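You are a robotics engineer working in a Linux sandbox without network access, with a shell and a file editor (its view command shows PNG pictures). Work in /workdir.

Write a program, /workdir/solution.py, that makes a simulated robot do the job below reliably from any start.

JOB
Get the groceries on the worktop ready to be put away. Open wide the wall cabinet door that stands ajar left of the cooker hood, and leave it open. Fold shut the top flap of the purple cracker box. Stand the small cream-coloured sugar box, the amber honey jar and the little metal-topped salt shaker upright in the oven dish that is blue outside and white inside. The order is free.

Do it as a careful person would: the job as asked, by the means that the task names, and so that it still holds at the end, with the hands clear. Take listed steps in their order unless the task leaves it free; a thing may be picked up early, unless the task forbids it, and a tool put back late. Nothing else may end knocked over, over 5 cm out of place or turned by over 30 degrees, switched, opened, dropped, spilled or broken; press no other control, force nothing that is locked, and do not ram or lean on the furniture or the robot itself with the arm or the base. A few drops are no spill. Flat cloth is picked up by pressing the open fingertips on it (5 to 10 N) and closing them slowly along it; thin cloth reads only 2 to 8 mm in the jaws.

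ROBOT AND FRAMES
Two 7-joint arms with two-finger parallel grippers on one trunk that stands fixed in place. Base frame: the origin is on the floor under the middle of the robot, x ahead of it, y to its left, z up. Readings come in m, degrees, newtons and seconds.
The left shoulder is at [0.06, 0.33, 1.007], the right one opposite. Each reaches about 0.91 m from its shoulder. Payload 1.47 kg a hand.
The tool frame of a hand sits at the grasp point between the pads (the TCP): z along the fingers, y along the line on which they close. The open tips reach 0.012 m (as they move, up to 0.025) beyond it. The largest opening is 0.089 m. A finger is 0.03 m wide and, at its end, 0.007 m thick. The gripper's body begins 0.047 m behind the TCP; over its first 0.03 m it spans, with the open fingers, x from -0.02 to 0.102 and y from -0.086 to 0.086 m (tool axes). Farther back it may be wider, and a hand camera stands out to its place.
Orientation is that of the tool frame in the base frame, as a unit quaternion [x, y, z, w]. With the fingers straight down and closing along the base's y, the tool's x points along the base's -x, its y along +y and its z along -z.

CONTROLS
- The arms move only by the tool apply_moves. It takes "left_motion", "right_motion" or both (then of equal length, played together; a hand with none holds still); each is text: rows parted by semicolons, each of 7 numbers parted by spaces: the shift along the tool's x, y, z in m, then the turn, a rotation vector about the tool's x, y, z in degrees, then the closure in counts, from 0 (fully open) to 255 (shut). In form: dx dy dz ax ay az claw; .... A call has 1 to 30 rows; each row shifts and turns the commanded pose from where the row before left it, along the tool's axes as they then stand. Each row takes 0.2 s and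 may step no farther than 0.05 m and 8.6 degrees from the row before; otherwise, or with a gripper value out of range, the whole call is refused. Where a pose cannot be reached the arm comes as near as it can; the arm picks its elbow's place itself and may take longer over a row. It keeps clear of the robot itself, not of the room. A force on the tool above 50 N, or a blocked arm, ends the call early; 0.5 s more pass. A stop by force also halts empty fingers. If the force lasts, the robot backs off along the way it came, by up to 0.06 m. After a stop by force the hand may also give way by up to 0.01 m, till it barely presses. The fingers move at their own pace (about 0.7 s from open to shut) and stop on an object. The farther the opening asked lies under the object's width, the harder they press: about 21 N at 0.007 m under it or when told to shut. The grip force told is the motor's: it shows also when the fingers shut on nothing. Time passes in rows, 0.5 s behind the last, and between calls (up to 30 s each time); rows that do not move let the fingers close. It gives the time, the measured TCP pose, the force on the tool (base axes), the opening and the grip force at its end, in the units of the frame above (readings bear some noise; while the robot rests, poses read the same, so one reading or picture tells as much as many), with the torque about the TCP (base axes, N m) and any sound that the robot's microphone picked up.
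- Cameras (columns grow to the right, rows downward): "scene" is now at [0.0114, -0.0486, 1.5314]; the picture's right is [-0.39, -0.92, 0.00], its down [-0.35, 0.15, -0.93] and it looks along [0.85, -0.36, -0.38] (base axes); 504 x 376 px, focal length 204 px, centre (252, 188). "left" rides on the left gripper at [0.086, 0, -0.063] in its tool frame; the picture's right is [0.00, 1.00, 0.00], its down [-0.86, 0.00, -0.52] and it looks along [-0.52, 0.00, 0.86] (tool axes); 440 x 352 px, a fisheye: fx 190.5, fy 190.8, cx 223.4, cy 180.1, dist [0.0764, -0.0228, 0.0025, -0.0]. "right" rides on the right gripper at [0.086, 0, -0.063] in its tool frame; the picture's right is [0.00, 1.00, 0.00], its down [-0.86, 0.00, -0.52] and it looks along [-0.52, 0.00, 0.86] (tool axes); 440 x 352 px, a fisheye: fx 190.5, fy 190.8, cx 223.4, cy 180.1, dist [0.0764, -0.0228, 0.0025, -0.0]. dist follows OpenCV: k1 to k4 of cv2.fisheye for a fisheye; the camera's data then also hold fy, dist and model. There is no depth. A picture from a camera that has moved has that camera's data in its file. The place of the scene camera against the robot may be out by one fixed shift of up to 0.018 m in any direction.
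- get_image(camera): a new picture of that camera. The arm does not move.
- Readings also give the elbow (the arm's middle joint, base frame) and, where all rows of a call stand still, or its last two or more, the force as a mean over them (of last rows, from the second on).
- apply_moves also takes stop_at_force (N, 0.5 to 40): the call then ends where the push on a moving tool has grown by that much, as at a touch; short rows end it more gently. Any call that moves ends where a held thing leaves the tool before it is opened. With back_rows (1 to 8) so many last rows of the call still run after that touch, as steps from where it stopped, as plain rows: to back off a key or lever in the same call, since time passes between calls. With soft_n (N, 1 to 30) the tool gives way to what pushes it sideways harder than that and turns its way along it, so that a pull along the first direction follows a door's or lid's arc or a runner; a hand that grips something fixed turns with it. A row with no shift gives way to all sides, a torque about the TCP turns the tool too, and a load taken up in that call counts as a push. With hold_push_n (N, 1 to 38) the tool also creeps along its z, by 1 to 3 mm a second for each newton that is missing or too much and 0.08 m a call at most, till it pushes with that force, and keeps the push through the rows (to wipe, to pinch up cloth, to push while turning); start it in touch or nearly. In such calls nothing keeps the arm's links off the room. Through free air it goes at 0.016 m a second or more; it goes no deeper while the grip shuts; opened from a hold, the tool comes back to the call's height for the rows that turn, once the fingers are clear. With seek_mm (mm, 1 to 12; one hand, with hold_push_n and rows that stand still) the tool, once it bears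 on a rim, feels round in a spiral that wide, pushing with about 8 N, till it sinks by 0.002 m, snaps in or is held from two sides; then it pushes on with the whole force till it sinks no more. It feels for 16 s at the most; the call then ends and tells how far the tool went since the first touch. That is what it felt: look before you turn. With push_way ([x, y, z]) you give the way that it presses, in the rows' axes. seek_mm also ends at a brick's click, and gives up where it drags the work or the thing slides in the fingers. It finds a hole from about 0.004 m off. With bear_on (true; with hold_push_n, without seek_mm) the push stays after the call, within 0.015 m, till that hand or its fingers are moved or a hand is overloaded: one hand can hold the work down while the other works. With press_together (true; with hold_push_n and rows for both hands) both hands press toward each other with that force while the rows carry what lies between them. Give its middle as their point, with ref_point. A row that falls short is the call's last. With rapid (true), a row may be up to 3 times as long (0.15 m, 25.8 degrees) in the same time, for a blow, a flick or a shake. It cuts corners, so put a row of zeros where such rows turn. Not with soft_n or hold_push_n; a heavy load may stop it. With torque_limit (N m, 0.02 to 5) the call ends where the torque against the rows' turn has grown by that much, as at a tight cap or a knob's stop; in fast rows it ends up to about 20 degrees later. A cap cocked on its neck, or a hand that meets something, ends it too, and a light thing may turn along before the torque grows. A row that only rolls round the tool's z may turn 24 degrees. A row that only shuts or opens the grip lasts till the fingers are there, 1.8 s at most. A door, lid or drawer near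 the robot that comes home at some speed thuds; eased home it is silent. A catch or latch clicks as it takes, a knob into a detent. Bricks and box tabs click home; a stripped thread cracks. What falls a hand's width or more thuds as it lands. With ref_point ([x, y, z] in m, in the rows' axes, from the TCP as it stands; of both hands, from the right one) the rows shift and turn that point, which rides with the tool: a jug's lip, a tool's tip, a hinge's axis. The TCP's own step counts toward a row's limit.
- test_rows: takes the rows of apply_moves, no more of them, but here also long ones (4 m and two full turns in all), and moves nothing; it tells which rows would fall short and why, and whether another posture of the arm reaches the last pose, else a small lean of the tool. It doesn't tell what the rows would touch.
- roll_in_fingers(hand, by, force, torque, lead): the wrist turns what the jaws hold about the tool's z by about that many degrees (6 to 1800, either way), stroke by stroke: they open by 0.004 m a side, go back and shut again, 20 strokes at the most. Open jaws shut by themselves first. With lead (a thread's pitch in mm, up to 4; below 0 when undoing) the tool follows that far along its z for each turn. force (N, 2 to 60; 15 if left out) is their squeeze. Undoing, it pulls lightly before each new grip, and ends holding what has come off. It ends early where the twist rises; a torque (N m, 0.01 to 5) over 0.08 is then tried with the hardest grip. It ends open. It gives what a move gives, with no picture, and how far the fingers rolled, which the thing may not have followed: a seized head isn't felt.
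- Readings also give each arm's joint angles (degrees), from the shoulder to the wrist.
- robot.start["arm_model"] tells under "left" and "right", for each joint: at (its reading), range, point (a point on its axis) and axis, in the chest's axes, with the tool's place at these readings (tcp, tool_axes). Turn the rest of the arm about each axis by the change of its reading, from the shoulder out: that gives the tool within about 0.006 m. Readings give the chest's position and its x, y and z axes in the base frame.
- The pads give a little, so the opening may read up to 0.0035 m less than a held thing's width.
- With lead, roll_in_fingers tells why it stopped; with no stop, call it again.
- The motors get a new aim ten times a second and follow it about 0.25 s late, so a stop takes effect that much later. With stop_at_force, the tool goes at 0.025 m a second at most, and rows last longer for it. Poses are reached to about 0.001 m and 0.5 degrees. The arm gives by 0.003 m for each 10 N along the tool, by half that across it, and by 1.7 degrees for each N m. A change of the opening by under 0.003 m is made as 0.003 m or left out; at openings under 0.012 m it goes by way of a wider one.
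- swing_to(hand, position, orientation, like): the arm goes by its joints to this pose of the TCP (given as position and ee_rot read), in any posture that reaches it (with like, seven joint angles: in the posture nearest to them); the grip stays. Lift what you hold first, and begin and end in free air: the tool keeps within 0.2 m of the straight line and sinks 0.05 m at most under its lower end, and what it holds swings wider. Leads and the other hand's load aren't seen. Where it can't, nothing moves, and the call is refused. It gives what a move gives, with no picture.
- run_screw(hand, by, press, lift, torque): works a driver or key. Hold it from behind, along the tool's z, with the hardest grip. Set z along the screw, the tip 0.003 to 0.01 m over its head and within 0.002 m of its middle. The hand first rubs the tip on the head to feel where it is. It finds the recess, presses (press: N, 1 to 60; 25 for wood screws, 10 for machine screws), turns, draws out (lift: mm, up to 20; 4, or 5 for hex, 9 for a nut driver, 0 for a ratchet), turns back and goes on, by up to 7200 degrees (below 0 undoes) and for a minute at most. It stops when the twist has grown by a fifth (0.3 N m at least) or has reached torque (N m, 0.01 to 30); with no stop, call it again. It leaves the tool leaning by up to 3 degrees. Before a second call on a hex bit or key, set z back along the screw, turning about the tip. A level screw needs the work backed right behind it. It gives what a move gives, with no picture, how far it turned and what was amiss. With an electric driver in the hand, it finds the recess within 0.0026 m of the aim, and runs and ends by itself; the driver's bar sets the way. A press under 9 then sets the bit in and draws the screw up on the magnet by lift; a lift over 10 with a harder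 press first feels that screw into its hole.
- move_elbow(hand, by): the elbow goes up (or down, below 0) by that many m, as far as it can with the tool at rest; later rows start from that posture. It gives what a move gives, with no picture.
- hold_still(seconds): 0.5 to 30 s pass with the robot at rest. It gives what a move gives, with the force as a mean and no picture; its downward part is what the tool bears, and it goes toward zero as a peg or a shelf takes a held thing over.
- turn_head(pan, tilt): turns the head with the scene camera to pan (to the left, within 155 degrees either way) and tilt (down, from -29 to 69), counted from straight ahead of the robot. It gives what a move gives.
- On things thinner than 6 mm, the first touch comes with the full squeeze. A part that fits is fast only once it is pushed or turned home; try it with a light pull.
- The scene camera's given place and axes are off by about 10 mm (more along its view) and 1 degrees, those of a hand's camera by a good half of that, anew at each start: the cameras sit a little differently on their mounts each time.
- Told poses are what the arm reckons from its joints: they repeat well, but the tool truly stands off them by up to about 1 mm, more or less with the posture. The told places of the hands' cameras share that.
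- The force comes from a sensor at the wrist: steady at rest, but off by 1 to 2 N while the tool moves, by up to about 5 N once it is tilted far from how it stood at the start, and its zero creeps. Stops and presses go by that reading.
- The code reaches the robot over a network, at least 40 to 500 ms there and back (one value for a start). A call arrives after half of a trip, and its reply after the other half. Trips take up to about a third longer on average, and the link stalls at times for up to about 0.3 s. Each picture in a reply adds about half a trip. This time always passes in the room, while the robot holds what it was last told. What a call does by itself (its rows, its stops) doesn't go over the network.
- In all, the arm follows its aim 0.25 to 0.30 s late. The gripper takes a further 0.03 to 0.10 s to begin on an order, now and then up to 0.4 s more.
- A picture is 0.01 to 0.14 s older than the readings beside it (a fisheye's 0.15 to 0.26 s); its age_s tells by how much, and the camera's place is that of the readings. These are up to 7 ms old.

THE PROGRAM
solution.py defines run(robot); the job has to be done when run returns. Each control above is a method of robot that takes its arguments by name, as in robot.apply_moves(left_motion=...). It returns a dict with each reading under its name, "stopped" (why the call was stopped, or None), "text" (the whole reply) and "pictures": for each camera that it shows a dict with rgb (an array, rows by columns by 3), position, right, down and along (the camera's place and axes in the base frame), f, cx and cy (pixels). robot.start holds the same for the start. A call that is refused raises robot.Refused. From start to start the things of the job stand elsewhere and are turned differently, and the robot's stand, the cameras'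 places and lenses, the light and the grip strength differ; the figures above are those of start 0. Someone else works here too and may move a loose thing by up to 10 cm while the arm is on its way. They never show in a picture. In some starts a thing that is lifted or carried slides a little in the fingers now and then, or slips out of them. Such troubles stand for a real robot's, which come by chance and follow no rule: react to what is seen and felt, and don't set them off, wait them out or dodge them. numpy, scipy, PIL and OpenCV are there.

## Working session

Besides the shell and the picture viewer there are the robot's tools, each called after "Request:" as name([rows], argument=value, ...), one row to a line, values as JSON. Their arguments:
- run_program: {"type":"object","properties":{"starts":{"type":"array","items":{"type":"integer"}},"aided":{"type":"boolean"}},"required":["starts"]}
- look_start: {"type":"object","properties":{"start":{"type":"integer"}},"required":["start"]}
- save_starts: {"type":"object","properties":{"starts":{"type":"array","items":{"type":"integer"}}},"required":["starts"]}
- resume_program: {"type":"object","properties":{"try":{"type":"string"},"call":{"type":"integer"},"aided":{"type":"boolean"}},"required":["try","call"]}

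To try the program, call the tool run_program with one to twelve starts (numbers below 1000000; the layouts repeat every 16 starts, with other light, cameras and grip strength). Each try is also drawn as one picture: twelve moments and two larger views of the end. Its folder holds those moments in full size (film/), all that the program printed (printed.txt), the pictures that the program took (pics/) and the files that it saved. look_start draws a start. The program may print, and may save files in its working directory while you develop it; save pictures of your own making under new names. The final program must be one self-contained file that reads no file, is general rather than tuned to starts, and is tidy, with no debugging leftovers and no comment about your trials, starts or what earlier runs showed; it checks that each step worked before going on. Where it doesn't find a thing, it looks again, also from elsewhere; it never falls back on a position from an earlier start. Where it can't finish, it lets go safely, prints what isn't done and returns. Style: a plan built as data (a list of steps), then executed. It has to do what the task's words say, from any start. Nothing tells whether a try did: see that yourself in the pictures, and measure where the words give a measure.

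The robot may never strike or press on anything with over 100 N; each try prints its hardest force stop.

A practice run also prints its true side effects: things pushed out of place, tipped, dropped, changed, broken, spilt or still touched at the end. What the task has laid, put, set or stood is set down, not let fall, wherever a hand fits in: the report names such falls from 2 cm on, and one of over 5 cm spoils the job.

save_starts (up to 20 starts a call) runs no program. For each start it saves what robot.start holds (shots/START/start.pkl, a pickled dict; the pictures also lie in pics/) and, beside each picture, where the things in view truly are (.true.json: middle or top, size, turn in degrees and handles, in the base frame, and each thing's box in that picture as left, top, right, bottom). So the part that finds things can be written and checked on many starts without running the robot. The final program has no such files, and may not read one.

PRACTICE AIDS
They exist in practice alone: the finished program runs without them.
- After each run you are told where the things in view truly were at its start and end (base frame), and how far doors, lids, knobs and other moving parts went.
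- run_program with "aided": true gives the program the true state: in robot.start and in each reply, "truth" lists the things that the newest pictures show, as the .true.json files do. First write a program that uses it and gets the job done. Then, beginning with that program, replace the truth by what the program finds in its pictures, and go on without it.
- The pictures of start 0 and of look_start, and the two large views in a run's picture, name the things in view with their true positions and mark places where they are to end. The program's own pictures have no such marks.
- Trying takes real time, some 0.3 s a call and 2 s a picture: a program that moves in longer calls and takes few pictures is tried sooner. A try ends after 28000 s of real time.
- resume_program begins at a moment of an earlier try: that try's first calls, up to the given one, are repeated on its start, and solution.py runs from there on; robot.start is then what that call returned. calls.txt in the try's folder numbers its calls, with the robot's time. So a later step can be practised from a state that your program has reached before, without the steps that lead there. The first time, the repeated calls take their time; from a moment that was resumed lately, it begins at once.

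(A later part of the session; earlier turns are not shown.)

```bash
cd /workdir; sed -n 420,860p solution.py
```

```text
        for waypoint in waypoints:
            poses += leg(poses[-1], waypoint, stride, min(8, max(1.5, 230 * stride)))
        steps = np.linalg.inv(poses[:-1]) @ poses[1:]
        rows = np.hstack([where(steps), turn_of(steps)])
        options = {"stop_at_force": feel} if feel else {}
        for part in np.array_split(rows, -(-len(rows) // 30)):
            if self._send(part, **options):
                return True
        if np.linalg.norm(where(self.pose) - where(poses[-1])) > 0.012:
            raise Setback(f"the {self.hand} arm fell short of its goal")
        return False

    def swing(self, *postures):
        """Goes by its joints through the postures, in steps too small for it to stray."""
        for posture in postures:
            count = int(np.degrees(np.abs(posture - self.joints).max()) // 20) + 1
            for joints in np.linspace(self.joints, posture, count + 1)[1:]:
                tool = self.tools(joints)
                self._call(self.robot.swing_to, hand=self.hand, position=where(tool).tolist(),
                           orientation=Rotation.from_matrix(tool[:3, :3]).as_quat().tolist(),
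                           like=np.degrees(joints).tolist())

    def relax(self):
        """Brings the elbow back up over the line from the shoulder to the hand."""
        for _ in range(3):
            if abs(self.joints[2]) > np.radians(12):
                self._call(self.robot.move_elbow, hand=self.hand, by=0.25)

    def grip(self, opening):
        claw = int(np.clip(round(255 * (1 - opening / FULL_OPENING)), 0, 255))
        if claw != self.claw:
            self.claw = claw
            self._send(np.zeros((1, 6)))

    def wait(self, seconds):
        self._call(self.robot.hold_still, seconds=seconds)



# -------------------------------------------------------------------- planning

LEAST_GAP, EASY_GAP = 0.005, 0.045
STAND_OFF = 0.09            # from where a grasp is looked at and approached
APPROACH, RELEASE = 0.030, 0.018    # how much wider than a thing the fingers open for these
OVER_RIM = 0.080            # height above the worktop at which a thing enters the dish
HOPELESS = 100.0            # the cost of what cannot be done


def risk(gaps):
    """The cost of passing something that closely."""
    return np.where(gaps > LEAST_GAP, np.exp(-np.abs(gaps) / 0.007), HOPELESS)


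def strain(joints):
    """The cost of postures with a twisted upper arm, forearm or wrist."""
    return 0.02 * ((np.degrees(joints[..., [2, 4, 6]]) / [70, 70, 120]) ** 4).sum(axis=-1)


def detours(arm, start, goal):
    """Batches of ways from the start to the goal, each more roundabout than the last."""
    def around(pose, other):
        inward = unit((arm.shoulder - where(pose)) * [1, 1, 0])
        offsets = np.array([0 * Z, 0.04 * Z, 0.09 * Z, 0.15 * Z, -0.09 * pose[:3, 2],
                            0.08 * Z + 0.12 * inward, 0.19 * Z + 0.08 * inward,
                            -0.07 * Z + 0.06 * inward])
        bearing = heading_of(-inward)
        swung = about(arm.shoulder, bearing - heading_of(where(other) - arm.shoulder)) @ other
        squared = about(where(pose), bearing - hand_heading(pose)) @ pose
        rolled = shift(0.1 * Z) @ pose @ turn(Z, np.array([-90, 90]))
        return np.concatenate([shift(offsets) @ pose, [swung, squared, shift(0.08 * Z) @ squared], rolled])

    yield [goal]
    first, last = around(start, goal), around(goal, start)
    i, j = grid(range(len(first)), range(len(last)))
    yield [first[i], last[j], goal]
    chance = np.random.default_rng(0)
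    for scatter in (0.5, 1.0):
        count = 120
        middle = between(start, goal, 0.5)
        offsets = chance.uniform([-0.2, -0.25, -0.1], [0.15, 0.25, 0.25], (count, 3))
        headings, leans = chance.uniform(-90, 90, count), chance.uniform(-40, 40, count)
        vias = (shift(scatter * offsets) @ about(where(middle), scatter * headings)
                @ middle @ turn(Y, scatter * leans))
        yield [chance.choice(first, count), vias, chance.choice(last, count), goal]


def way_costs(arm, postures, on_tool, solids):
    """The length of each way (steps, n, 7), counted manifold where it is tight. A way that
    comes too near a solid, and nearer than the arm now is, costs infinitely much."""
    now, body = arm.body(arm.joints, on_tool), arm.body(postures, on_tool)
    gaps = np.array([clearance(body, [solid]).reshape(postures.shape[:-1]) for solid in solids])
    least = np.array([np.minimum(clearance(now, [solid]) - 0.001, LEAST_GAP) for solid in solids])
    strides = np.linalg.norm(np.diff(where(arm.tools(postures)), axis=0), axis=-1)
    crowding = np.maximum(1 - gaps.min(axis=0)[1:] / EASY_GAP, 0) ** 2
    blocked = (gaps.min(axis=1) < least).any(axis=0)
    return np.where(blocked, np.inf, (strides * (1 + 40 * crowding)).sum(axis=0))


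def sway(tools, goal):
    """How much farther the tool leans on each way (steps, n) than it has to, in radians."""
    leans = np.arccos(np.clip(tools[..., 2, :3] @ goal[2, :3], -1, 1))
    return leans.max(axis=0) - leans[0]


def find_route(arm, goal, onward, on_tool, solids, loaded):
    """A short way to the goal that keeps well clear of the solids, keeps a load steady and
    leaves the arm untwisted and able to go on through the onward poses, or None."""
    start, best, lowest = arm.pose, None, np.inf
    for ways, good_enough in zip(detours(arm, start, goal), (0.05, 0.4, 1.0, np.inf)):
        ways = np.stack(np.broadcast_arrays(start[None], *ways))
        postures, able = arm.rehearse(ways[1:])
        able &= arm.rehearse([ways[-1], *onward], postures[-1])[1]
        costs = (way_costs(arm, postures, on_tool, solids) + 8 * strain(postures[-1])
                 + loaded * sway(arm.tools(postures), goal) - np.linalg.norm(where(goal) - where(start)))
        costs[~able] = np.inf
        if costs.min() < lowest:
            best, lowest = ways[:, np.argmin(costs)], costs.min()
        if lowest < good_enough:
            break
    return None if best is None else [pose for pose, before in zip(best[1:], best)
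                                      if not np.allclose(pose, before)]


def find_swing(arm, goal, onward, on_tool, solids):
    """Where the tool has no straight ways: postures through which the joints bring it to
    the goal, clear of the solids, or None."""
    start, end = arm.joints, arm.posture(goal[None])[0]
    if not arm.rehearse([goal, *onward], end)[1][0]:
        return None
    chance, count = np.random.default_rng(0), 300
    for _ in range(3):
        shares = np.sort(chance.uniform(size=(2, count, 7)), axis=0)
        scatter = chance.normal(size=(2, count, 7)) * chance.uniform(0, 0.5, (count, 1))
        vias = np.clip(start + (end - start) * shares + scatter, arm.limits[0] + 0.2, arm.limits[1] - 0.2)
        ways = np.stack(np.broadcast_arrays(start, *vias, end))
        postures = np.concatenate([np.linspace(*ends, 20) for ends in zip(ways, ways[1:])])
        costs = way_costs(arm, postures, on_tool, solids)
        if np.isfinite(costs.min()):
            return list(ways[1:, np.argmin(costs)])
    return None


def find_retreat(arm, solids):
    """The farthest pose straight back and up from the tool's that there is room for."""
    back, up = (np.outer(lengths, Z) for lengths in grid((STAND_OFF, 0.06, 0.03, 0), (0.03, 0)))
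    goals = shift(up) @ arm.pose @ shift(-back)
    postures, able = arm.rehearse([goals], stride=0.01)
    clear = np.isfinite(way_costs(arm, postures, hand_balls(arm.opening), solids))
    return next(iter(goals[able & clear]), arm.pose)


def upright(pose):
    return pose[2, 2] > 0.5


def spread(name, wider):
    return min(SHAPES[name][1] + wider, FULL_OPENING)


def grasps(name, lying):
    """The tool poses, in a thing's own frame, that hold it well, and their tilts."""
    length, _, height, radius = SHAPES[name]
    if lying:
        heading, tilt = grid((0, 180), (-65, -55, -45, -35, 35, 45, 55, 65))
        top, short = 0.85 * length / 2, max(0.004, 0.031 - length / 2) * np.sign(tilt)
    elif radius:
        heading, tilt = grid(np.arange(0, 360, 15), (20, 35, 45, 55, 65))
        top, short = 0.85 * radius, 0.004
    else:
        heading, tilt = grid((0, 180), (-15, 0, 10, 20, 30, 40, 50, 60, 70))
        top, short = length / 2, 0.012 * np.clip(tilt / 30, -1, 1)
    sin, cos = np.abs(np.sin(np.radians(tilt))), np.cos(np.radians(tilt))
    depth = np.minimum((0.042 - (top - np.abs(short)) * sin) / cos, 0.036)
    return turn(Z, heading) @ tool_pose(vector(-short, 0, height / 2 - depth), 0, tilt), tilt


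def in_dish(kitchen, name):
    """Whether the thing stands upright on the dish's floor."""
    pose = np.linalg.inv(kitchen.things[DISH]) @ kitchen.things[name]
    return upright(pose) and bool(np.all(np.abs(where(pose)[:2]) < DISH_ROOM))


def above(place, name):
    """From where a thing is lowered to its place."""
    return shift(Z * (WORKTOP + OVER_RIM + SHAPES[name][2] / 2 - place[..., 2, 3:])) @ place


@dataclass
class Pickups:
    """The grasps by which a thing can be taken where it is."""
    holds: np.ndarray
    tilts: np.ndarray
    costs: np.ndarray
    hindrance: dict         # the further cost while another thing still stands in its place

    @classmethod
    def granted(cls, holds, tilts):
        """Grasps that are simply taken to be at hand."""
        return cls(holds, tilts, np.zeros(len(tilts)), {})

    def best(self, tilt, others):
        """The cost and the grasp that is best at that tilt, with those others still there."""
        costs = self.costs + sum(self.hindrance.get(other, 0) for other in others)
        pick = np.argmin(np.where(self.tilts == tilt, costs, np.inf))
        return costs[pick], self.holds[pick]


def pickups(arm, kitchen, name, others):
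    holds, tilts = grasps(name, not upright(kitchen.things[name]))
    tools = kitchen.things[name] @ holds
    hand, gripping = hand_balls(spread(name, APPROACH)), hand_balls(spread(name, 0))
    before = tools @ shift(-STAND_OFF * Z)
    postures, able = arm.rehearse([before, tools, shift(0.04 * Z) @ tools], arm.posture(before))
    worktop, *fixed = kitchen.solids(without=[name, *others])
    costs = (risk(arm.gaps(postures, hand, fixed).min(axis=0))
             + risk(arm.gaps(postures, gripping, [worktop]).min(axis=0) + 0.003) / 4
             + risk(arm.spare_reach(tools) + 0.012) + strain(postures[-1])
             + HOPELESS * ~(able & (np.abs(tools[:, 2, 1]) < 0.14) & (tools[:, 2, 2] < 0)))
    hindrance = {other: risk(arm.gaps(postures, hand, [kitchen.solid(other)]).min(axis=0))
                 for other in others}
    return Pickups(holds, tilts, costs, hindrance)


@dataclass
class Setdowns:
    """The poses in which a thing can be set down, each with the tool's pose and tilt."""
    poses: np.ndarray
    tools: np.ndarray
    tilts: np.ndarray
    costs: np.ndarray


def room_costs(arm, name, poses, holds, solids):
    """How tight it is for the thing in each pose, and for the hand that holds it."""
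    body = carried(shift(Z * 0.02) @ poses, skin(name))
    beside = [solid for solid in solids if solid.top > DISH_FLOOR + 0.01]
    return (risk(clearance(carried(poses @ holds, hand_balls(spread(name, RELEASE))), solids))
            + risk(clearance(body, beside) - 0.004)
            + risk(arm.spare_reach(above(poses, name) @ holds) + 0.012))


def lowering_costs(arm, name, poses, holds, solids):
    """How hard it is for the arm to lower the thing into each pose and to draw back."""
    tools, hovers = poses @ holds, above(poses, name) @ holds
    postures, able = arm.rehearse([hovers, tools, tools @ shift(-STAND_OFF * Z)], arm.posture(hovers))
    gaps = arm.gaps(postures, hand_balls(spread(name, RELEASE)), solids).min(axis=0)
    return strain(postures[0]) + risk(gaps) + HOPELESS * ~able


def setdowns(arm, kitchen, name, others, taking, spots):
    """For each of the spots, the best few ways to stand the thing there."""
    tilts, kinds = np.unique(taking.tilts, return_index=True)
    spot, kind, aside = grid(range(len(spots)), range(len(kinds)), np.arange(-60, 61, 15))
    holds = taking.holds[kinds][kind]
    yaw = heading_of(spots[spot] - arm.shoulder) + aside - hand_heading(holds)
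    poses = standing(name, spots[spot, 0], spots[spot, 1], yaw, kitchen.floor(spots)[spot])
    solids = kitchen.solids(without=[name, *others])
    costs = (room_costs(arm, name, poses, holds, solids)
             + 0.02 * (aside / 45) ** 2 + 0.02 * ((np.abs(tilts[kind]) - 35) / 25) ** 2)
    promise = costs + np.array([taking.best(tilt, [])[0] for tilt in tilts])[kind]
    ranks = np.argsort(promise.reshape(len(spots), -1), axis=1).argsort(axis=1).ravel()
    some = np.argsort(ranks + 10 * np.minimum(promise, 5))[:150]
    poses, holds = poses[some], holds[some]
    return Setdowns(poses, poses @ holds, tilts[kind][some],
                    costs[some] + lowering_costs(arm, name, poses, holds, solids))


def spots_in_dish(kitchen):
    return apply(kitchen.things[DISH],
                 vector(*grid(np.linspace(-0.096, 0.096, 13), np.linspace(-0.06, 0.06, 9)), 0))


def spots_on_worktop(arm, kitchen):
    """Spots beside the dish that are within easy reach."""
    spots = apply(kitchen.cabinet, vector(*grid(FRONT_EDGE + np.arange(0.08, 0.4, 0.03),
                                                np.arange(0.08, 0.8, 0.04)), 0))
    distances = np.linalg.norm((spots - arm.shoulder)[:, :2], axis=1)
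    return spots[(np.abs(distances - 0.5) < 0.1) & (kitchen.floor(spots) == WORKTOP)]


@dataclass
class Transfer:
    """Which thing is taken by which grasp, and where it is set down."""
    name: str
    grasp: np.ndarray
    place: np.ndarray
    cost: float


def plan_transfers(arm, kitchen, orders, spots, held=None):
    """The order (one of those given), grasps and places that leave the widest gaps all
    round. If a grasp is held, it is that of the first thing. Room is kept even for a later
    thing that has yet to be stood up or brought within reach."""
    names, taking, setting = orders[0], {}, {}
    for name in names:
        others = [other for other in names if other != name]
        taking[name] = pickups(arm, kitchen, name, others)
        if name == names[0]:
            if held is not None:
                taking[name] = Pickups.granted(held[None], np.array([35]))
        elif not upright(kitchen.things[name]) or taking[name].costs.min() >= HOPELESS:
            taking[name] = Pickups.granted(*grasps(name, lying=False))
        setting[name] = setdowns(arm, kitchen, name, others, taking[name], spots)

    def crowding(earlier, later):
        balls = np.hstack([carried(setting[later].poses, skin(later)),
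                           carried(setting[later].tools, hand_balls(spread(later, RELEASE)))])
        return np.array([risk(clearance(balls, [Solid(pose, *SHAPES[earlier])]) - 0.002)
                         for pose in setting[earlier].poses], np.float32)

    def alone(name, waiting):
        ways = setting[name]
        picks = {tilt: taking[name].best(tilt, waiting)[0] for tilt in set(ways.tilts)}
        hand = carried(ways.tools, hand_balls(spread(name, RELEASE)))
        return (ways.costs + [picks[tilt] for tilt in ways.tilts]
                + sum(risk(clearance(hand, [kitchen.solid(other)])) for other in waiting))

    pairs = {pair: crowding(*pair)
             for pair in {pair for order in orders for pair in itertools.combinations(order, 2)}}
    plans = []
    for order in orders:
        axes = set(range(len(order)))
        costs = [alone(name, order[i + 1:]) for i, name in enumerate(order)]
        total = np.float32(0)
        for i, name in enumerate(order):
            cost = np.expand_dims(costs[i].astype(np.float32), tuple(axes - {i}))
            for j in range(i):
                cost = cost + np.expand_dims(pairs[order[j], name], tuple(axes - {i, j}))
            total = total + np.minimum(cost, HOPELESS) * np.float32(0.8 ** i)
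        picks = np.unravel_index(np.argmin(total), total.shape)
        transfers = []
        for i, (name, pick) in enumerate(zip(order, picks)):
            grasp = taking[name].best(setting[name].tilts[pick], order[i + 1:])[1]
            cost = costs[i][pick] + sum(pairs[order[j], name][picks[j], pick] for j in range(i))
            transfers.append(Transfer(name, grasp, setting[name].tools[pick] @ np.linalg.inv(grasp), cost))
        plans.append((total[picks], transfers))
    return min(plans, key=lambda plan: plan[0])[1]


def plan_turning(arm, kitchen, name, spots):
    """How to take a lying thing by its foot and lay it down with its top towards the arm."""
    pose, flip = kitchen.things[name], turn(X, 180)
    taking = pickups(arm, replace(kitchen, things={**kitchen.things, name: pose @ flip}), name, [])
    pick, spot, aside = grid(np.argsort(taking.costs)[:3], range(len(spots)), (-120, -90, 90, 120))
    turns = heading_of(spots[spot] - arm.shoulder) + aside - heading_of(pose[:3, 2])
    places = shift((spots[spot] - where(pose)) * [1, 1, 0]) @ about(where(pose), turns) @ pose
    lifted, by_top, solids = shift(0.012 * Z) @ places, taking.holds[pick], kitchen.solids([name])
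    costs = (taking.costs[pick] + lowering_costs(arm, name, lifted, flip @ by_top, solids)
             + sum(room_costs(arm, name, lifted, holds, solids) for holds in (by_top, flip @ by_top)))
    best = np.argmin(costs)
    return Transfer(name, flip @ by_top[best], places[best], costs[best])


def ways_to_move(arm, kitchen, order, held):
    """Transfers of the first of the things, best first: into the dish, leaving room for
    the others; else to a handier pose on the worktop, upright or at least turned round."""
    name, spots = order[0], spots_on_worktop(arm, kitchen)
    yield plan_transfers(arm, kitchen, [order], spots_in_dish(kitchen), held)[0]
    if held is None:
        interim, = plan_transfers(arm, kitchen, [(name,)], spots)
        if np.abs(interim.place - kitchen.things[name])[:3, 2:].max() > 0.02:
            yield interim
        if not upright(kitchen.things[name]):
            yield plan_turning(arm, kitchen, name, spots)


def plan_door_push(arm, kitchen):
    """Shut fingers reach behind the door's free edge and swing it round. Returns the tool's
    pose as a function of the door's angle, the fingertips' depth behind the door's outer
    face and the way they are drawn back."""
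    def pushing(lag, lean, tilt):
        def pose(angle, behind=0.028, back=0.0):
            slant = lean + lag * (angle - kitchen.door_angle)
            depth = behind - 0.04 * np.tan(np.radians(np.minimum(slant, 0)))
            tips = tool_pose(vector(depth, DOOR_WIDTH - 0.04, 0.035), -90 - slant, tilt)
            return kitchen.door(angle) @ tips @ shift(-(fingertip(0) + back) * Z)
        return pose

    choices = grid((0.0, 0.3, 0.6, 0.8, 1.0), (-30, -20, -10, 0), (88, 96, 104))
    pose, start = pushing(*choices), kitchen.door_angle
    before = pose(start, 0.06, 0.08)
    arc = [pose(angle) for angle in np.linspace(start, DOOR_STOP + 6, 8)]
    postures, able = arm.rehearse([before, pose(start, 0.06), *arc, pose(90, 0.05, 0.06)],
                                  arm.posture(before))
    gaps = arm.gaps(postures, hand_balls(0), kitchen.solids(without=["door"])).min(axis=0)
    spare = np.min([arm.spare_reach(tools) for tools in arc], axis=0)
    costs = (risk(gaps) + risk(spare) + strain(postures).max(axis=0) + HOPELESS * ~able
             + 0.02 * (choices[1] / 10) ** 2)
    if costs.min() >= HOPELESS:
        raise NoWay("the door is out of reach")
    return pushing(*np.transpose(choices)[np.argmin(costs)])


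# -------------------------------------------------------------------- pictures

FINGER_END = np.array([[0.0102, 0, 0.024]])     # the shut fingertips' edge that the camera sees
FINGER_WEIGHT = 40          # in calibrating, that edge counts as much as so many marks in the wood

# Mean and spread of each colour's redness, yellowness and brightness, in logarithms.
COLOURS = {
    "wood": ((0.07, 0.91, 4.10), (0.055, 0.13, 0.36)),
    "shade": ((0.12, 0.55, 3.25), (0.07, 0.21, 0.35)),
    "white": ((-0.01, 0.11, 5.30), (0.04, 0.10, 0.27)),
    "grey": ((-0.02, 0.28, 4.60), (0.06, 0.14, 0.42)),
    "black": ((-0.02, 0.05, 3.10), (0.08, 0.15, 0.50)),
    "blue": ((-0.34, -0.75, 4.00), (0.19, 0.20, 0.45)),
    "green": ((-0.33, 0.55, 4.55), (0.09, 0.16, 0.50)),
    "gold": ((-0.19, 1.20, 4.35), (0.09, 0.24, 0.42)),
    "amber": ((0.50, 0.30, 4.00), (0.19, 0.18, 0.48)),
    "purple": ((1.10, -0.25, 3.80), (0.42, 0.25, 0.45)),
    "card": ((0.07, 0.62, 4.65), (0.10, 0.14, 0.35)),
    "any": ((0.10, 0.40, 4.30), (0.45, 0.60, 0.85)),
}
# How much of a material is finely patterned, and the share of each colour in it.
MATERIALS = {
    "worktop": (0.25, dict(wood=0.87, shade=0.08, white=0.01, grey=0.01, black=0.01)),
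    "wall": (0.25, dict(green=0.92, white=0.03, grey=0.02)),
    "hob": (0.40, dict(black=0.85, grey=0.08, shade=0.05)),
    "floor": (0.40, dict(white=0.35, grey=0.30, black=0.17, card=0.15)),
    "glaze": (0.08, dict(white=0.78, grey=0.19)),
    "shaded glaze": (0.20, dict(white=0.45, grey=0.28, card=0.14, shade=0.10)),
    "enamel": (0.40, dict(blue=0.70, black=0.18, shade=0.08)),
    "gilt": (0.45, dict(gold=0.85, card=0.05, grey=0.03, white=0.03)),
    "jar": (0.45, dict(amber=0.55, white=0.20, grey=0.18, shade=0.03)),
    "chrome": (0.85, dict(grey=0.42, white=0.17, green=0.17, wood=0.08, black=0.08, card=0.05)),
    "salt": (0.35, dict(white=0.62, grey=0.30, card=0.05)),
    "carton": (0.55, dict(white=0.40, grey=0.33, card=0.19, green=0.02, gold=0.02)),
    "carton top": (0.30, dict(white=0.80, grey=0.15, green=0.02)),
    "print": (0.50, dict(purple=0.58, amber=0.22, gold=0.10, card=0.03, grey=0.02, white=0.01)),
    "packet": (0.50, dict(purple=0.30, card=0.25, amber=0.15, wood=0.10, grey=0.10, white=0.07)),
    "flap": (0.45, dict(purple=0.55, amber=0.15, grey=0.10, white=0.10, black=0.05)),
    "lining": (0.50, dict(card=0.35, shade=0.25, wood=0.15, grey=0.12, black=0.10)),
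}


def material_likelihoods(rgb):
    """How likely each material is to look as each pixel does."""
    features = np.log(rgb + 8) @ np.float32([[1, -1.45, 0.45], [0, 1, -1], [1 / 3] * 3]).T
    colours = np.dstack([np.exp(-0.5 * (((features - mean) / spread) ** 2).sum(axis=-1)) / spread.prod()
                         for mean, spread in np.float32(list(COLOURS.values()))])
    light = features[..., 2]
```

```bash
cd /workdir; sed -n 860,1270p solution.py
```

```text
    light = features[..., 2]
    detail = cv2.GaussianBlur(light, (0, 0), 0.7) - cv2.GaussianBlur(light, (0, 0), 2)
    patterned = 1 - np.exp(-cv2.GaussianBlur(detail ** 2, (0, 0), 1.2) / 0.035 ** 2)
    likelihoods = {}
    for material, (busy, shares) in MATERIALS.items():
        mixture = np.float32([{"any": 0.03, **shares}.get(name, 0) for name in COLOURS])
        texture = busy * patterned + (1 - busy) * (1 - patterned)
        likelihoods[material] = (colours @ mixture + 1e-4) * texture
    return likelihoods


def sample(image, pixels):
    """The image's values at the pixels (..., 2); zero outside it."""
    flat = np.clip(pixels, -9, 9999).reshape(-1, 2).astype(np.float32)
    rows = np.resize(flat, (-(-len(flat) // 1024), 1024, 2))
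    values = cv2.remap(np.float32(image), rows, None, cv2.INTER_LINEAR).reshape(-1, *image.shape[2:])
    return values[:len(flat)].reshape(pixels.shape[:-1] + image.shape[2:])


class View:
    """A picture from a hand camera. The mount is the camera's true pose against the told
    one; the tool's pose and the balls that enclose the robot tell which pixels it hides."""

    def __init__(self, picture, mount, tool, robot_balls):
        self.rgb, self.mount, self.tool = np.asarray(picture["rgb"], np.float32), mount, tool
        self.told = shift(picture["position"])
        axes = np.column_stack([picture["right"], picture["down"], picture["along"]])
        self.told[:3, :3] = Rotation.from_matrix(axes).as_matrix()
        self.focal = np.float32([picture["f"], picture["fy"]])
        self.centre = np.float32([picture["cx"], picture["cy"]])
        self.lens = np.float32([*picture["dist"][::-1], 1])
        self.likelihoods = material_likelihoods(self.rgb)
        self.free = self._free(robot_balls)

    @property
    def pose(self):
        return self.told @ self.mount

    def project(self, points):
        local = np.float32((points - where(self.pose)) @ self.pose[:3, :3])
        aside = np.maximum(np.hypot(local[..., 0], local[..., 1]), 1e-9)
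        angle = np.minimum(np.arctan2(aside, local[..., 2]), 1.7)
        radius = angle * np.polyval(self.lens, angle ** 2)
        return local[..., :2] * (radius / aside)[..., None] * self.focal + self.centre

    def rays(self):
        """The direction in which each pixel looks, in the camera's frame."""
        offsets = (np.dstack(np.indices(self.rgb.shape[:2])[::-1]) - self.centre) / self.focal
        angles = np.linspace(0, 1.7, 200)
        angle = np.interp(np.linalg.norm(offsets, axis=-1, keepdims=True),
                          angles * np.polyval(self.lens, angles ** 2), angles)
        return np.dstack([unit(offsets) * np.sin(angle), np.cos(angle)])

    def on_worktop(self):
        """Where each pixel's ray meets the worktop's plane (far away if it never does)."""
        rays = self.rays() @ self.pose[:3, :3].T
        return where(self.pose) + rays * (WORKTOP - self.pose[2, 3]) / np.minimum(rays[..., 2:], -0.01)

    def covered(self, points, margin):
        """The pixels within the outline of the points, and a margin round it."""
        mask = np.zeros(self.rgb.shape[:2], np.uint8)
        ahead = points[unit(points - where(self.pose)) @ self.pose[:3, 2] > 0.2]
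        if len(ahead):
            outline = cv2.convexHull(np.int32(np.round(self.project(ahead))))
            cv2.fillConvexPoly(mask, outline, 1)
            cv2.polylines(mask, [outline], True, 1, 2 * margin + 1)
        return mask > 0

    def _free(self, robot_balls):
        """Which pixels show the room, not the robot or the lens' dark rim."""
        rows, columns = np.indices(self.rgb.shape[:2])
        palm = self.project(apply(self.tool, np.array([[0.024, 0, -0.047]])))[0, 1]
        free = (np.hypot(columns - self.centre[0], rows - self.centre[1]) < 212) & (rows < palm)
        free[[0, -1]] = free[:, [0, -1]] = False
        sphere = unit(np.random.default_rng(0).normal(size=(200, 3)))
        for *centre, radius in robot_balls:
            if (centre - where(self.pose)) @ self.pose[:3, 2] > 0.02:
                free &= ~self.covered(centre + (radius + 0.002) * sphere, 1)
        return free


def wood_grain(view, spots):
    """The worktop's pattern at the spots as the view shows it, and where it is bare wood."""
    pixels = view.project(spots)
    red, green, blue = np.moveaxis(np.log(sample(view.rgb, pixels) + 8), -1, 0)
    wood = (red - green > 0.25) & (green - blue > 0.25) & (sample(view.free, pixels) == 1)
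    wood &= np.linalg.norm(spots - where(view.pose), axis=-1) < 0.75
    weight = np.float32(wood)
    light = (red + green) * weight

    def smooth(image, size):
        return cv2.GaussianBlur(image, (0, 0), size) / (cv2.GaussianBlur(weight, (0, 0), size) + 1e-3)

    grain = (smooth(light, 1.2) - smooth(light, 9)) * weight
    return np.uint8(np.clip(128 + 300 * grain, 0, 255)), cv2.erode(np.uint8(wood), np.ones((21, 21)))


def find_fingertips(views):
    """The ray along which the camera sees the end of the shut fingers: the dark stub
    that stands in the same place in all of its views."""
    view, brightest = views[0], np.max([view.rgb[..., 0] for view in views], axis=0)
    light = np.log(np.clip(brightest, 0, 110) + 8)
    stub = np.ones((25, 37), np.float32)
    stub[12:, 8:29] = 0
    column, row = np.int32(view.project(apply(view.tool, FINGER_END))[0]) - 35
    fits = cv2.matchTemplate(light[row - 12:row + 82, column - 18:column + 88], stub, cv2.TM_CCOEFF)
    right, down = cv2.minMaxLoc(cv2.GaussianBlur(fits, (0, 0), 1))[3]
    return view.rays()[row + down, column + right]


def calibrate(views):
    """Finds how a camera truly sits on its mount: the fingertips have to lie where they
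    show, and the worktop's grain in the same place in all of its views."""
    xs, ys = np.arange(0.25, 1.05, 0.002), np.arange(-0.9, 0.9, 0.002)
    spots, to_fingertips = vector(xs[None], ys[:, None], WORKTOP), find_fingertips(views)

    def mount_of(numbers):
        return shift(numbers[:3] * 0.006) @ turn(numbers[3:] * 0.6)

    def misfit(numbers):
        poses = np.array([view.told for view in views])[seen_by] @ mount_of(numbers)
        rays = np.einsum("...ab,...b->...a", poses[..., :3, :3], sights)
        hits = where(poses) + rays * (WORKTOP - poses[..., 2, 3:]) / rays[..., 2:]
        fingertips = apply(np.linalg.inv(poses[0, 0]) @ views[seen_by[0, 0]].tool, FINGER_END)
        misses = np.concatenate([(hits[:, 0] - hits[:, 1])[:, :2].ravel(),
                                 np.repeat(np.cross(fingertips, to_fingertips), FINGER_WEIGHT)])
        return np.concatenate([misses / 0.001, numbers])

    numbers = np.zeros(6)
    for window in (41, 25):
        grains = [wood_grain(view, spots) for view in views]
        seen_by, sights = [], []
        for pair in itertools.combinations(range(len(views)), 2):
            (first, first_bare), (second, second_bare) = (grains[index] for index in pair)
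            bare = first_bare & second_bare
            marks = cv2.goodFeaturesToTrack(first, 60, 0.05, 12, mask=bare, blockSize=11)
            if marks is None:
                continue
            flow = dict(winSize=(window, window), maxLevel=2)
            found = cv2.calcOpticalFlowPyrLK(first, second, marks, None, **flow)[0]
            back = cv2.calcOpticalFlowPyrLK(second, first, found, None, **flow)[0]
            matches = np.hstack([marks, found])[np.linalg.norm(back - marks, axis=-1)[:, 0] < 0.5]
            places = vector(xs[0] + 0.002 * matches[..., 0], ys[0] + 0.002 * matches[..., 1], WORKTOP)
            sights += list(np.stack([apply(np.linalg.inv(views[index].pose), places[:, side])
                                     for side, index in enumerate(pair)], axis=1))
            seen_by += [pair] * len(places)
        if len(sights) < 20:
            break
        seen_by, sights = np.array(seen_by), np.array(sights)
        numbers = least_squares(misfit, numbers, loss="soft_l1").x
        numbers = least_squares(misfit, numbers, loss="cauchy").x
        for view in views:
            view.mount = mount_of(numbers)
    return views[0].mount


# --------------------------------------------------------------------- finding

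FAINT, CLEAR = 0.12, 0.55   # the quality of a sighting that just counts, and of a plain one


@dataclass
class Surface:
    """Points strewn evenly over a thing, in an order that makes any first few a fair sample."""
    points: np.ndarray
    normals: np.ndarray
    materials: np.ndarray

    @classmethod
    def of(cls, density, parts):
        """Each part is a solid, its size at the foot against that at the top, and the
        materials of its ends, sides, top and underside (None where they never show)."""
        chance, faces = np.random.default_rng(0), []
        for solid, taper, end, side, top, underside in parts:
            ring, outward = rounded_outline(solid.length, solid.width, solid.radius, 0.0005)
            count = int(len(ring) * 0.0005 * solid.height * density)
            pick, rise = chance.integers(len(ring), size=count), chance.uniform(size=(count, 1))
            walls = ring[pick] * (taper + (1 - taper) * rise) + Z * solid.height * (rise - 0.5)
            slope = (1 - taper) * (ring * outward).sum(axis=1, keepdims=True) / solid.height
            flat = chance.uniform(-0.5, 0.5, (int(solid.length * solid.width * density), 3))
            flat = flat * [solid.length, solid.width, 0]
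            flat = flat[replace(solid, pose=np.eye(4)).distance(flat) < 0]
            facing, ends = unit(outward - Z * slope)[pick], np.abs(outward[pick, 0]) > 0.7
            for points, normals, material in [(walls[ends], facing[ends], end),
                                              (walls[~ends], facing[~ends], side),
                                              (flat + Z * solid.height / 2, Z, top),
                                              (flat * taper - Z * solid.height / 2, -Z, underside)]:
                if material:
                    faces.append((apply(solid.pose, points),
                                  np.broadcast_to(normals, points.shape) @ solid.pose[:3, :3].T,
                                  np.full(len(points), list(MATERIALS).index(material))))
        order = chance.permutation(sum(len(face[0]) for face in faces))
        return cls(*[np.concatenate(column)[order] for column in zip(*faces)])


@lru_cache(maxsize=None)
def surface(name, flap_angle):
    """What a thing looks like, in its own frame."""
    length, width, height, radius = SHAPES[name]

    def slab(foot, top, *size, x=0.0):
        size = size or (length, width, radius)
        return Solid(shift([x, 0, (foot + top - height) / 2]), *size[:2], top - foot, size[2])

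    def disc(foot, top, across):
        return slab(foot, top, across, across, across / 2)

    flap = shift([length / 2, 0, height / 2]) @ turn(Y, flap_angle)
    mouth = "lining" if flap_angle > 45 else None
    return Surface.of(*{
        SUGAR: (1.2e5, [(slab(0, height), 1, "carton", "carton", "carton top", "carton")]),
        HONEY: (2e5, [(slab(0, 0.078), 1, "jar", "jar", None, "jar"),
                      (disc(0.078, 0.085, 0.058), 1.2, "jar", "jar", None, None),
                      (disc(0.085, height, 0.06), 1, "gilt", "gilt", "gilt", None)]),
        SALT: (4e5, [(disc(0.003, 0.064, 0.036), 1.05, "salt", "salt", None, "salt"),
                     (disc(0.064, 0.08, 0.038), 1, "chrome", "chrome", None, None),
                     (disc(0.08, height, 0.02), 1.9, "chrome", "chrome", "chrome", None)]),
        DISH: (6e4, [(slab(0, 0.056), 0.9, "enamel", "enamel", None, None),
                     (slab(0.056, height, 0.293, 0.213, 0.028), 1, None, None, "glaze", None),
                     *[(slab(0.05, 0.057, 0.025, 0.11, 0.01, x=x), 1, None, None, "enamel", None)
                       for x in (-0.162, 0.162)]]),
        CRACKERS: (8e4, [(slab(0, height), 1, "print", "packet", mouth, None),
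                         (Solid.block(flap, (-length, -width / 2, 0), (0, width / 2, 0.001)),
                          1, None, None, "flap", "lining"),
                         (Solid.block(flap, (-length, -width / 2, -0.015), (0.001 - length, width / 2, 0)),
                          1, "flap" if flap_angle else None, None, None, None)]),
    }[name])


def evidence(view, kitchen, name):
    """For each material, how far each pixel speaks for it (1) or for what the kitchen would
    show without the named thing (-1); and which pixels have a say."""
    x, y, _ = np.moveaxis(apply(np.linalg.inv(kitchen.cabinet), view.on_worktop()), -1, 0)
    zones = {"glaze": False, "shaded glaze": False,
             "wall": x > WALL, "floor": x < FRONT_EDGE, "hob": y < HOB_EDGE}
    heard = view.free & (np.abs(x - FRONT_EDGE) > 0.012)
    for other, pose in kitchen.things.items():
        if other != name:
            covered = view.covered(apply(pose, surface(other, kitchen.flap_angle).points), 2)
            if other == DISH:
                rings = [rounded_outline(*(2 * DISH_ROOM + wider), 0.03, 0.01)[0] + Z * height
                         for wider, height in ((0.02, 0.03), (-0.02, -0.024))]
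                mouth, bottom = (view.covered(apply(pose, ring), 0) for ring in rings)
                zones.update({"glaze": mouth & bottom, "shaded glaze": mouth})
                covered &= ~mouth
            heard &= ~covered
    usual = np.select(list(zones.values()), [view.likelihoods[material] for material in zones],
                      view.likelihoods["worktop"])
    likelihoods = np.array(list(view.likelihoods.values()))
    return (likelihoods - usual) / (likelihoods + usual) * heard, heard


def match(looks, poses, views, votes, count=None):
    """For the thing in each pose, summed over the views: the evidence within its outline,
    in all and on average, and the share of it that shows."""
    points, normals, materials = looks.points[:count], looks.normals[:count], looks.materials[:count]
    score, agreement, shown = np.zeros((3, len(poses)))
    for part in np.array_split(np.arange(len(poses)), 1 + len(poses) * len(points) // 200000):
        placed = apply(poses[part], points)
        for view, (vote, heard) in zip(views, votes):
            eyes = apply(np.linalg.inv(poses[part]), where(view.pose)[None])[:, 0]
            ranges = (eyes ** 2).sum(axis=1)[:, None] - 2 * eyes @ points.T + (points ** 2).sum(axis=1)
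            sizes = np.maximum(eyes @ normals.T - (points * normals).sum(axis=1), 0) / ranges ** 1.5
            pixels = np.clip(view.project(placed) + 0.5, 0, np.subtract(heard.shape[::-1], 1))
            column, row = np.moveaxis(pixels.astype(int), -1, 0)
            total, whole = (sizes * vote[materials, row, column]).sum(axis=1), sizes.sum(axis=1) + 1e-9
            score[part] += total
            agreement[part] += total / whole
            shown[part] += (sizes * heard[row, column]).sum(axis=1) / whole
    return score, agreement, shown


def climb(score, start, steps):
    """The numbers near the start that score best, sought in ever finer steps."""
    moves = np.unique(np.transpose(grid(*[(-step, 0, step) for step in steps])), axis=0)
    for fineness in (1, 1, 0.7, 0.5, 0.35, 0.25, 0.15, 0.1):
        trials = start + moves * fineness
        start = trials[np.argmax(score(trials))]
    return start


def stances(name):
    """The ways a thing can rest, upright first."""
    ways = [np.eye(4), turn(Y, 90), turn(X, 90)]
    return ways[:{SUGAR: 3, HONEY: 2, SALT: 2}.get(name, 1)]


def possible(kitchen, name, poses):
    """Whether the thing would be on the worktop in those poses, and not inside another."""
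    length, width, height, _ = SHAPES[name]
    radius = min(length, width, height) / 2
    core = np.column_stack([vector(0, 0, np.linspace(-1, 1, 3) * (height / 2 - radius)), [radius] * 3])
    on_worktop = apply(np.linalg.inv(kitchen.cabinet), where(poses))[:, 0] > FRONT_EDGE
    if name not in GROCERIES:
        return on_worktop
    return on_worktop & (clearance(carried(poses, core), kitchen.solids([name, "door"])) > -0.01)


@dataclass
class Sighting:
    pose: np.ndarray
    score: float
    agreement: float
    shown: float

    @property
    def quality(self):
        return self.agreement / max(self.shown, 1e-6)


def assess(kitchen, name, views):
    """How well the views bear out the thing's known pose."""
    pose, votes = kitchen.things[name], [evidence(view, kitchen, name) for view in views]
    return Sighting(pose, *np.ravel(match(surface(name, kitchen.flap_angle), pose[None], views, votes)))


def locate(kitchen, name, views, centre, span, stance):
    """The best pose of the thing in that stance, within the span of the centre."""
    looks, votes = surface(name, kitchen.flap_angle), [evidence(view, kitchen, name) for view in views]

    def poses(numbers):
        x, y, yaw = numbers.T
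        floor = kitchen.floor(vector(x, y, 0)) if name in GROCERIES else WORKTOP
        return shift(vector(x, y, floor + Solid(stance, *SHAPES[name]).top)) @ turn(Z, yaw) @ stance

    def likeliest(trials, count, keep):
        agreement = match(looks, poses(trials), views, votes, count)[1]
        return trials[np.lexsort([-agreement, ~possible(kitchen, name, poses(trials))])[:keep]]

    def score(trials):
        return match(looks, poses(trials), views, votes)[0]

    spacing = 0.008 if name in GROCERIES else 0.016
    sweep = 180 if not upright(stance) else 0 if name in (HONEY, SALT) else 90
    xs, ys = (middle + spacing * np.arange(-(reach // spacing), reach // spacing + 1)
              for middle, reach in zip(centre, span))
    trials = likeliest(np.transpose(grid(xs, ys, [0])), 60, 500)
    trials = np.concatenate([trials + Z * yaw for yaw in range(-sweep, sweep + 1, 15)])
    trials = likeliest(likeliest(trials, 80, 600), 500, 40)
    found = climb(score, trials[np.argmax(score(trials))], (spacing / 2, spacing / 2, min(sweep, 7)))
    return Sighting(poses(found), *np.ravel(match(looks, poses(found[None]), views, votes)))


def search(kitchen, name, views):
    """The thing's pose anywhere on the worktop and in any stance, or None."""
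    middle = where(kitchen.cabinet @ shift([(FRONT_EDGE + WALL) / 2, 0.5, 0]))
    sightings = [locate(kitchen, name, views, middle, (0.35, 0.7), stance) for stance in stances(name)]
    sightings = [each for each in sightings if each.agreement > 1 and each.quality > 2 * FAINT]
    if not sightings:
        return None
    return max(sightings, key=lambda each: each.score * (1.15 if upright(each.pose) else 1)).pose


def measure_flap(kitchen, views):
    """The angle at which the cracker box's flap stands open."""
    pose, votes = kitchen.things[CRACKERS], [evidence(view, kitchen, CRACKERS) for view in views]
    return max(range(0, 121, 30),
               key=lambda angle: match(surface(CRACKERS, angle), pose[None], views, votes)[0][0])


def contrast(views, images, inside, outside):
    """How much brighter the images are at the inside points than at the outside ones."""
    total = 0
    for view, image in zip(views, images):
        both = np.dstack([image, view.free])
        first, second = sample(both, view.project(inside)), sample(both, view.project(outside))
        step = np.clip(first[..., 0] - second[..., 0], -0.3, 1)
        total = total + (step * (first[..., 1] + second[..., 1] == 2)).mean(axis=-1)
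    return total


def find_cabinet(views):
    """The cabinet's frame, from where the worktop's wood ends: at the wall, at the
    front and at the hob, which lies under the cooker hood."""
    woods = [view.likelihoods["worktop"] / sum(view.likelihoods[material] for material in
                                               ("worktop", "hob", "floor", "wall")) for view in views]
    along, height = np.linspace(0, 1, 24), WORKTOP - CABINET_BOTTOM
    edges = np.vstack([vector(WALL, 0.7 * along, height), vector(FRONT_EDGE, 0.7 * along, height),
                       vector(FRONT_EDGE + 0.6 * along, HOB_EDGE, height)])
    inward = np.repeat([-X, X, Y], len(along), axis=0)

    def frames(numbers):
        return shift(vector(numbers[..., 0], numbers[..., 1], CABINET_BOTTOM)) @ turn(Z, numbers[..., 2])

    def score(numbers, bands=(0.003, 0.008, 0.02)):
        return sum(contrast(views, woods, apply(frames(numbers), edges + band * inward),
                            apply(frames(numbers), edges - band * inward)) for band in bands)

    trials = np.transpose(grid(np.arange(0.4, 1.0, 0.02), np.arange(-1.1, -0.4, 0.02), range(-12, 13, 3)))
    best = climb(score, trials[np.argmax(score(trials, [0.025]))], (0.01, 0.01, 1.5))
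    return frames(best) if score(best) > 0.6 * len(views) else None


def find_door(views, cabinet):
    """The door's angle, from the outline of its bright face, and how clearly that shows."""
    along, angles = np.linspace(0.03, 0.97, 24), np.arange(8, 120, 0.5)
    edges = np.vstack([vector(0, DOOR_WIDTH * along, 0), vector(0, DOOR_WIDTH, 0.3 * along)])
    inward = np.repeat([Z, -Y], len(along), axis=0)
    doors, scores = cabinet @ turn(Z, angles), 0
    for view in views:
        behind = apply(np.linalg.inv(doors), where(view.pose)[None])[:, 0, 0] > 0
        faces = doors @ shift(vector(DOOR_THICKNESS * behind, 0, 0))
        light = np.log(view.rgb.mean(axis=-1) + 8)
        for band in (0.004, 0.008):
            scores += contrast([view], [light], apply(faces, edges + band * inward),
                               apply(faces, edges - band * inward)) / (2 * len(views))
    return angles[np.argmax(scores)], scores.max()


# ----------------------------------------------------------------------- steps
```

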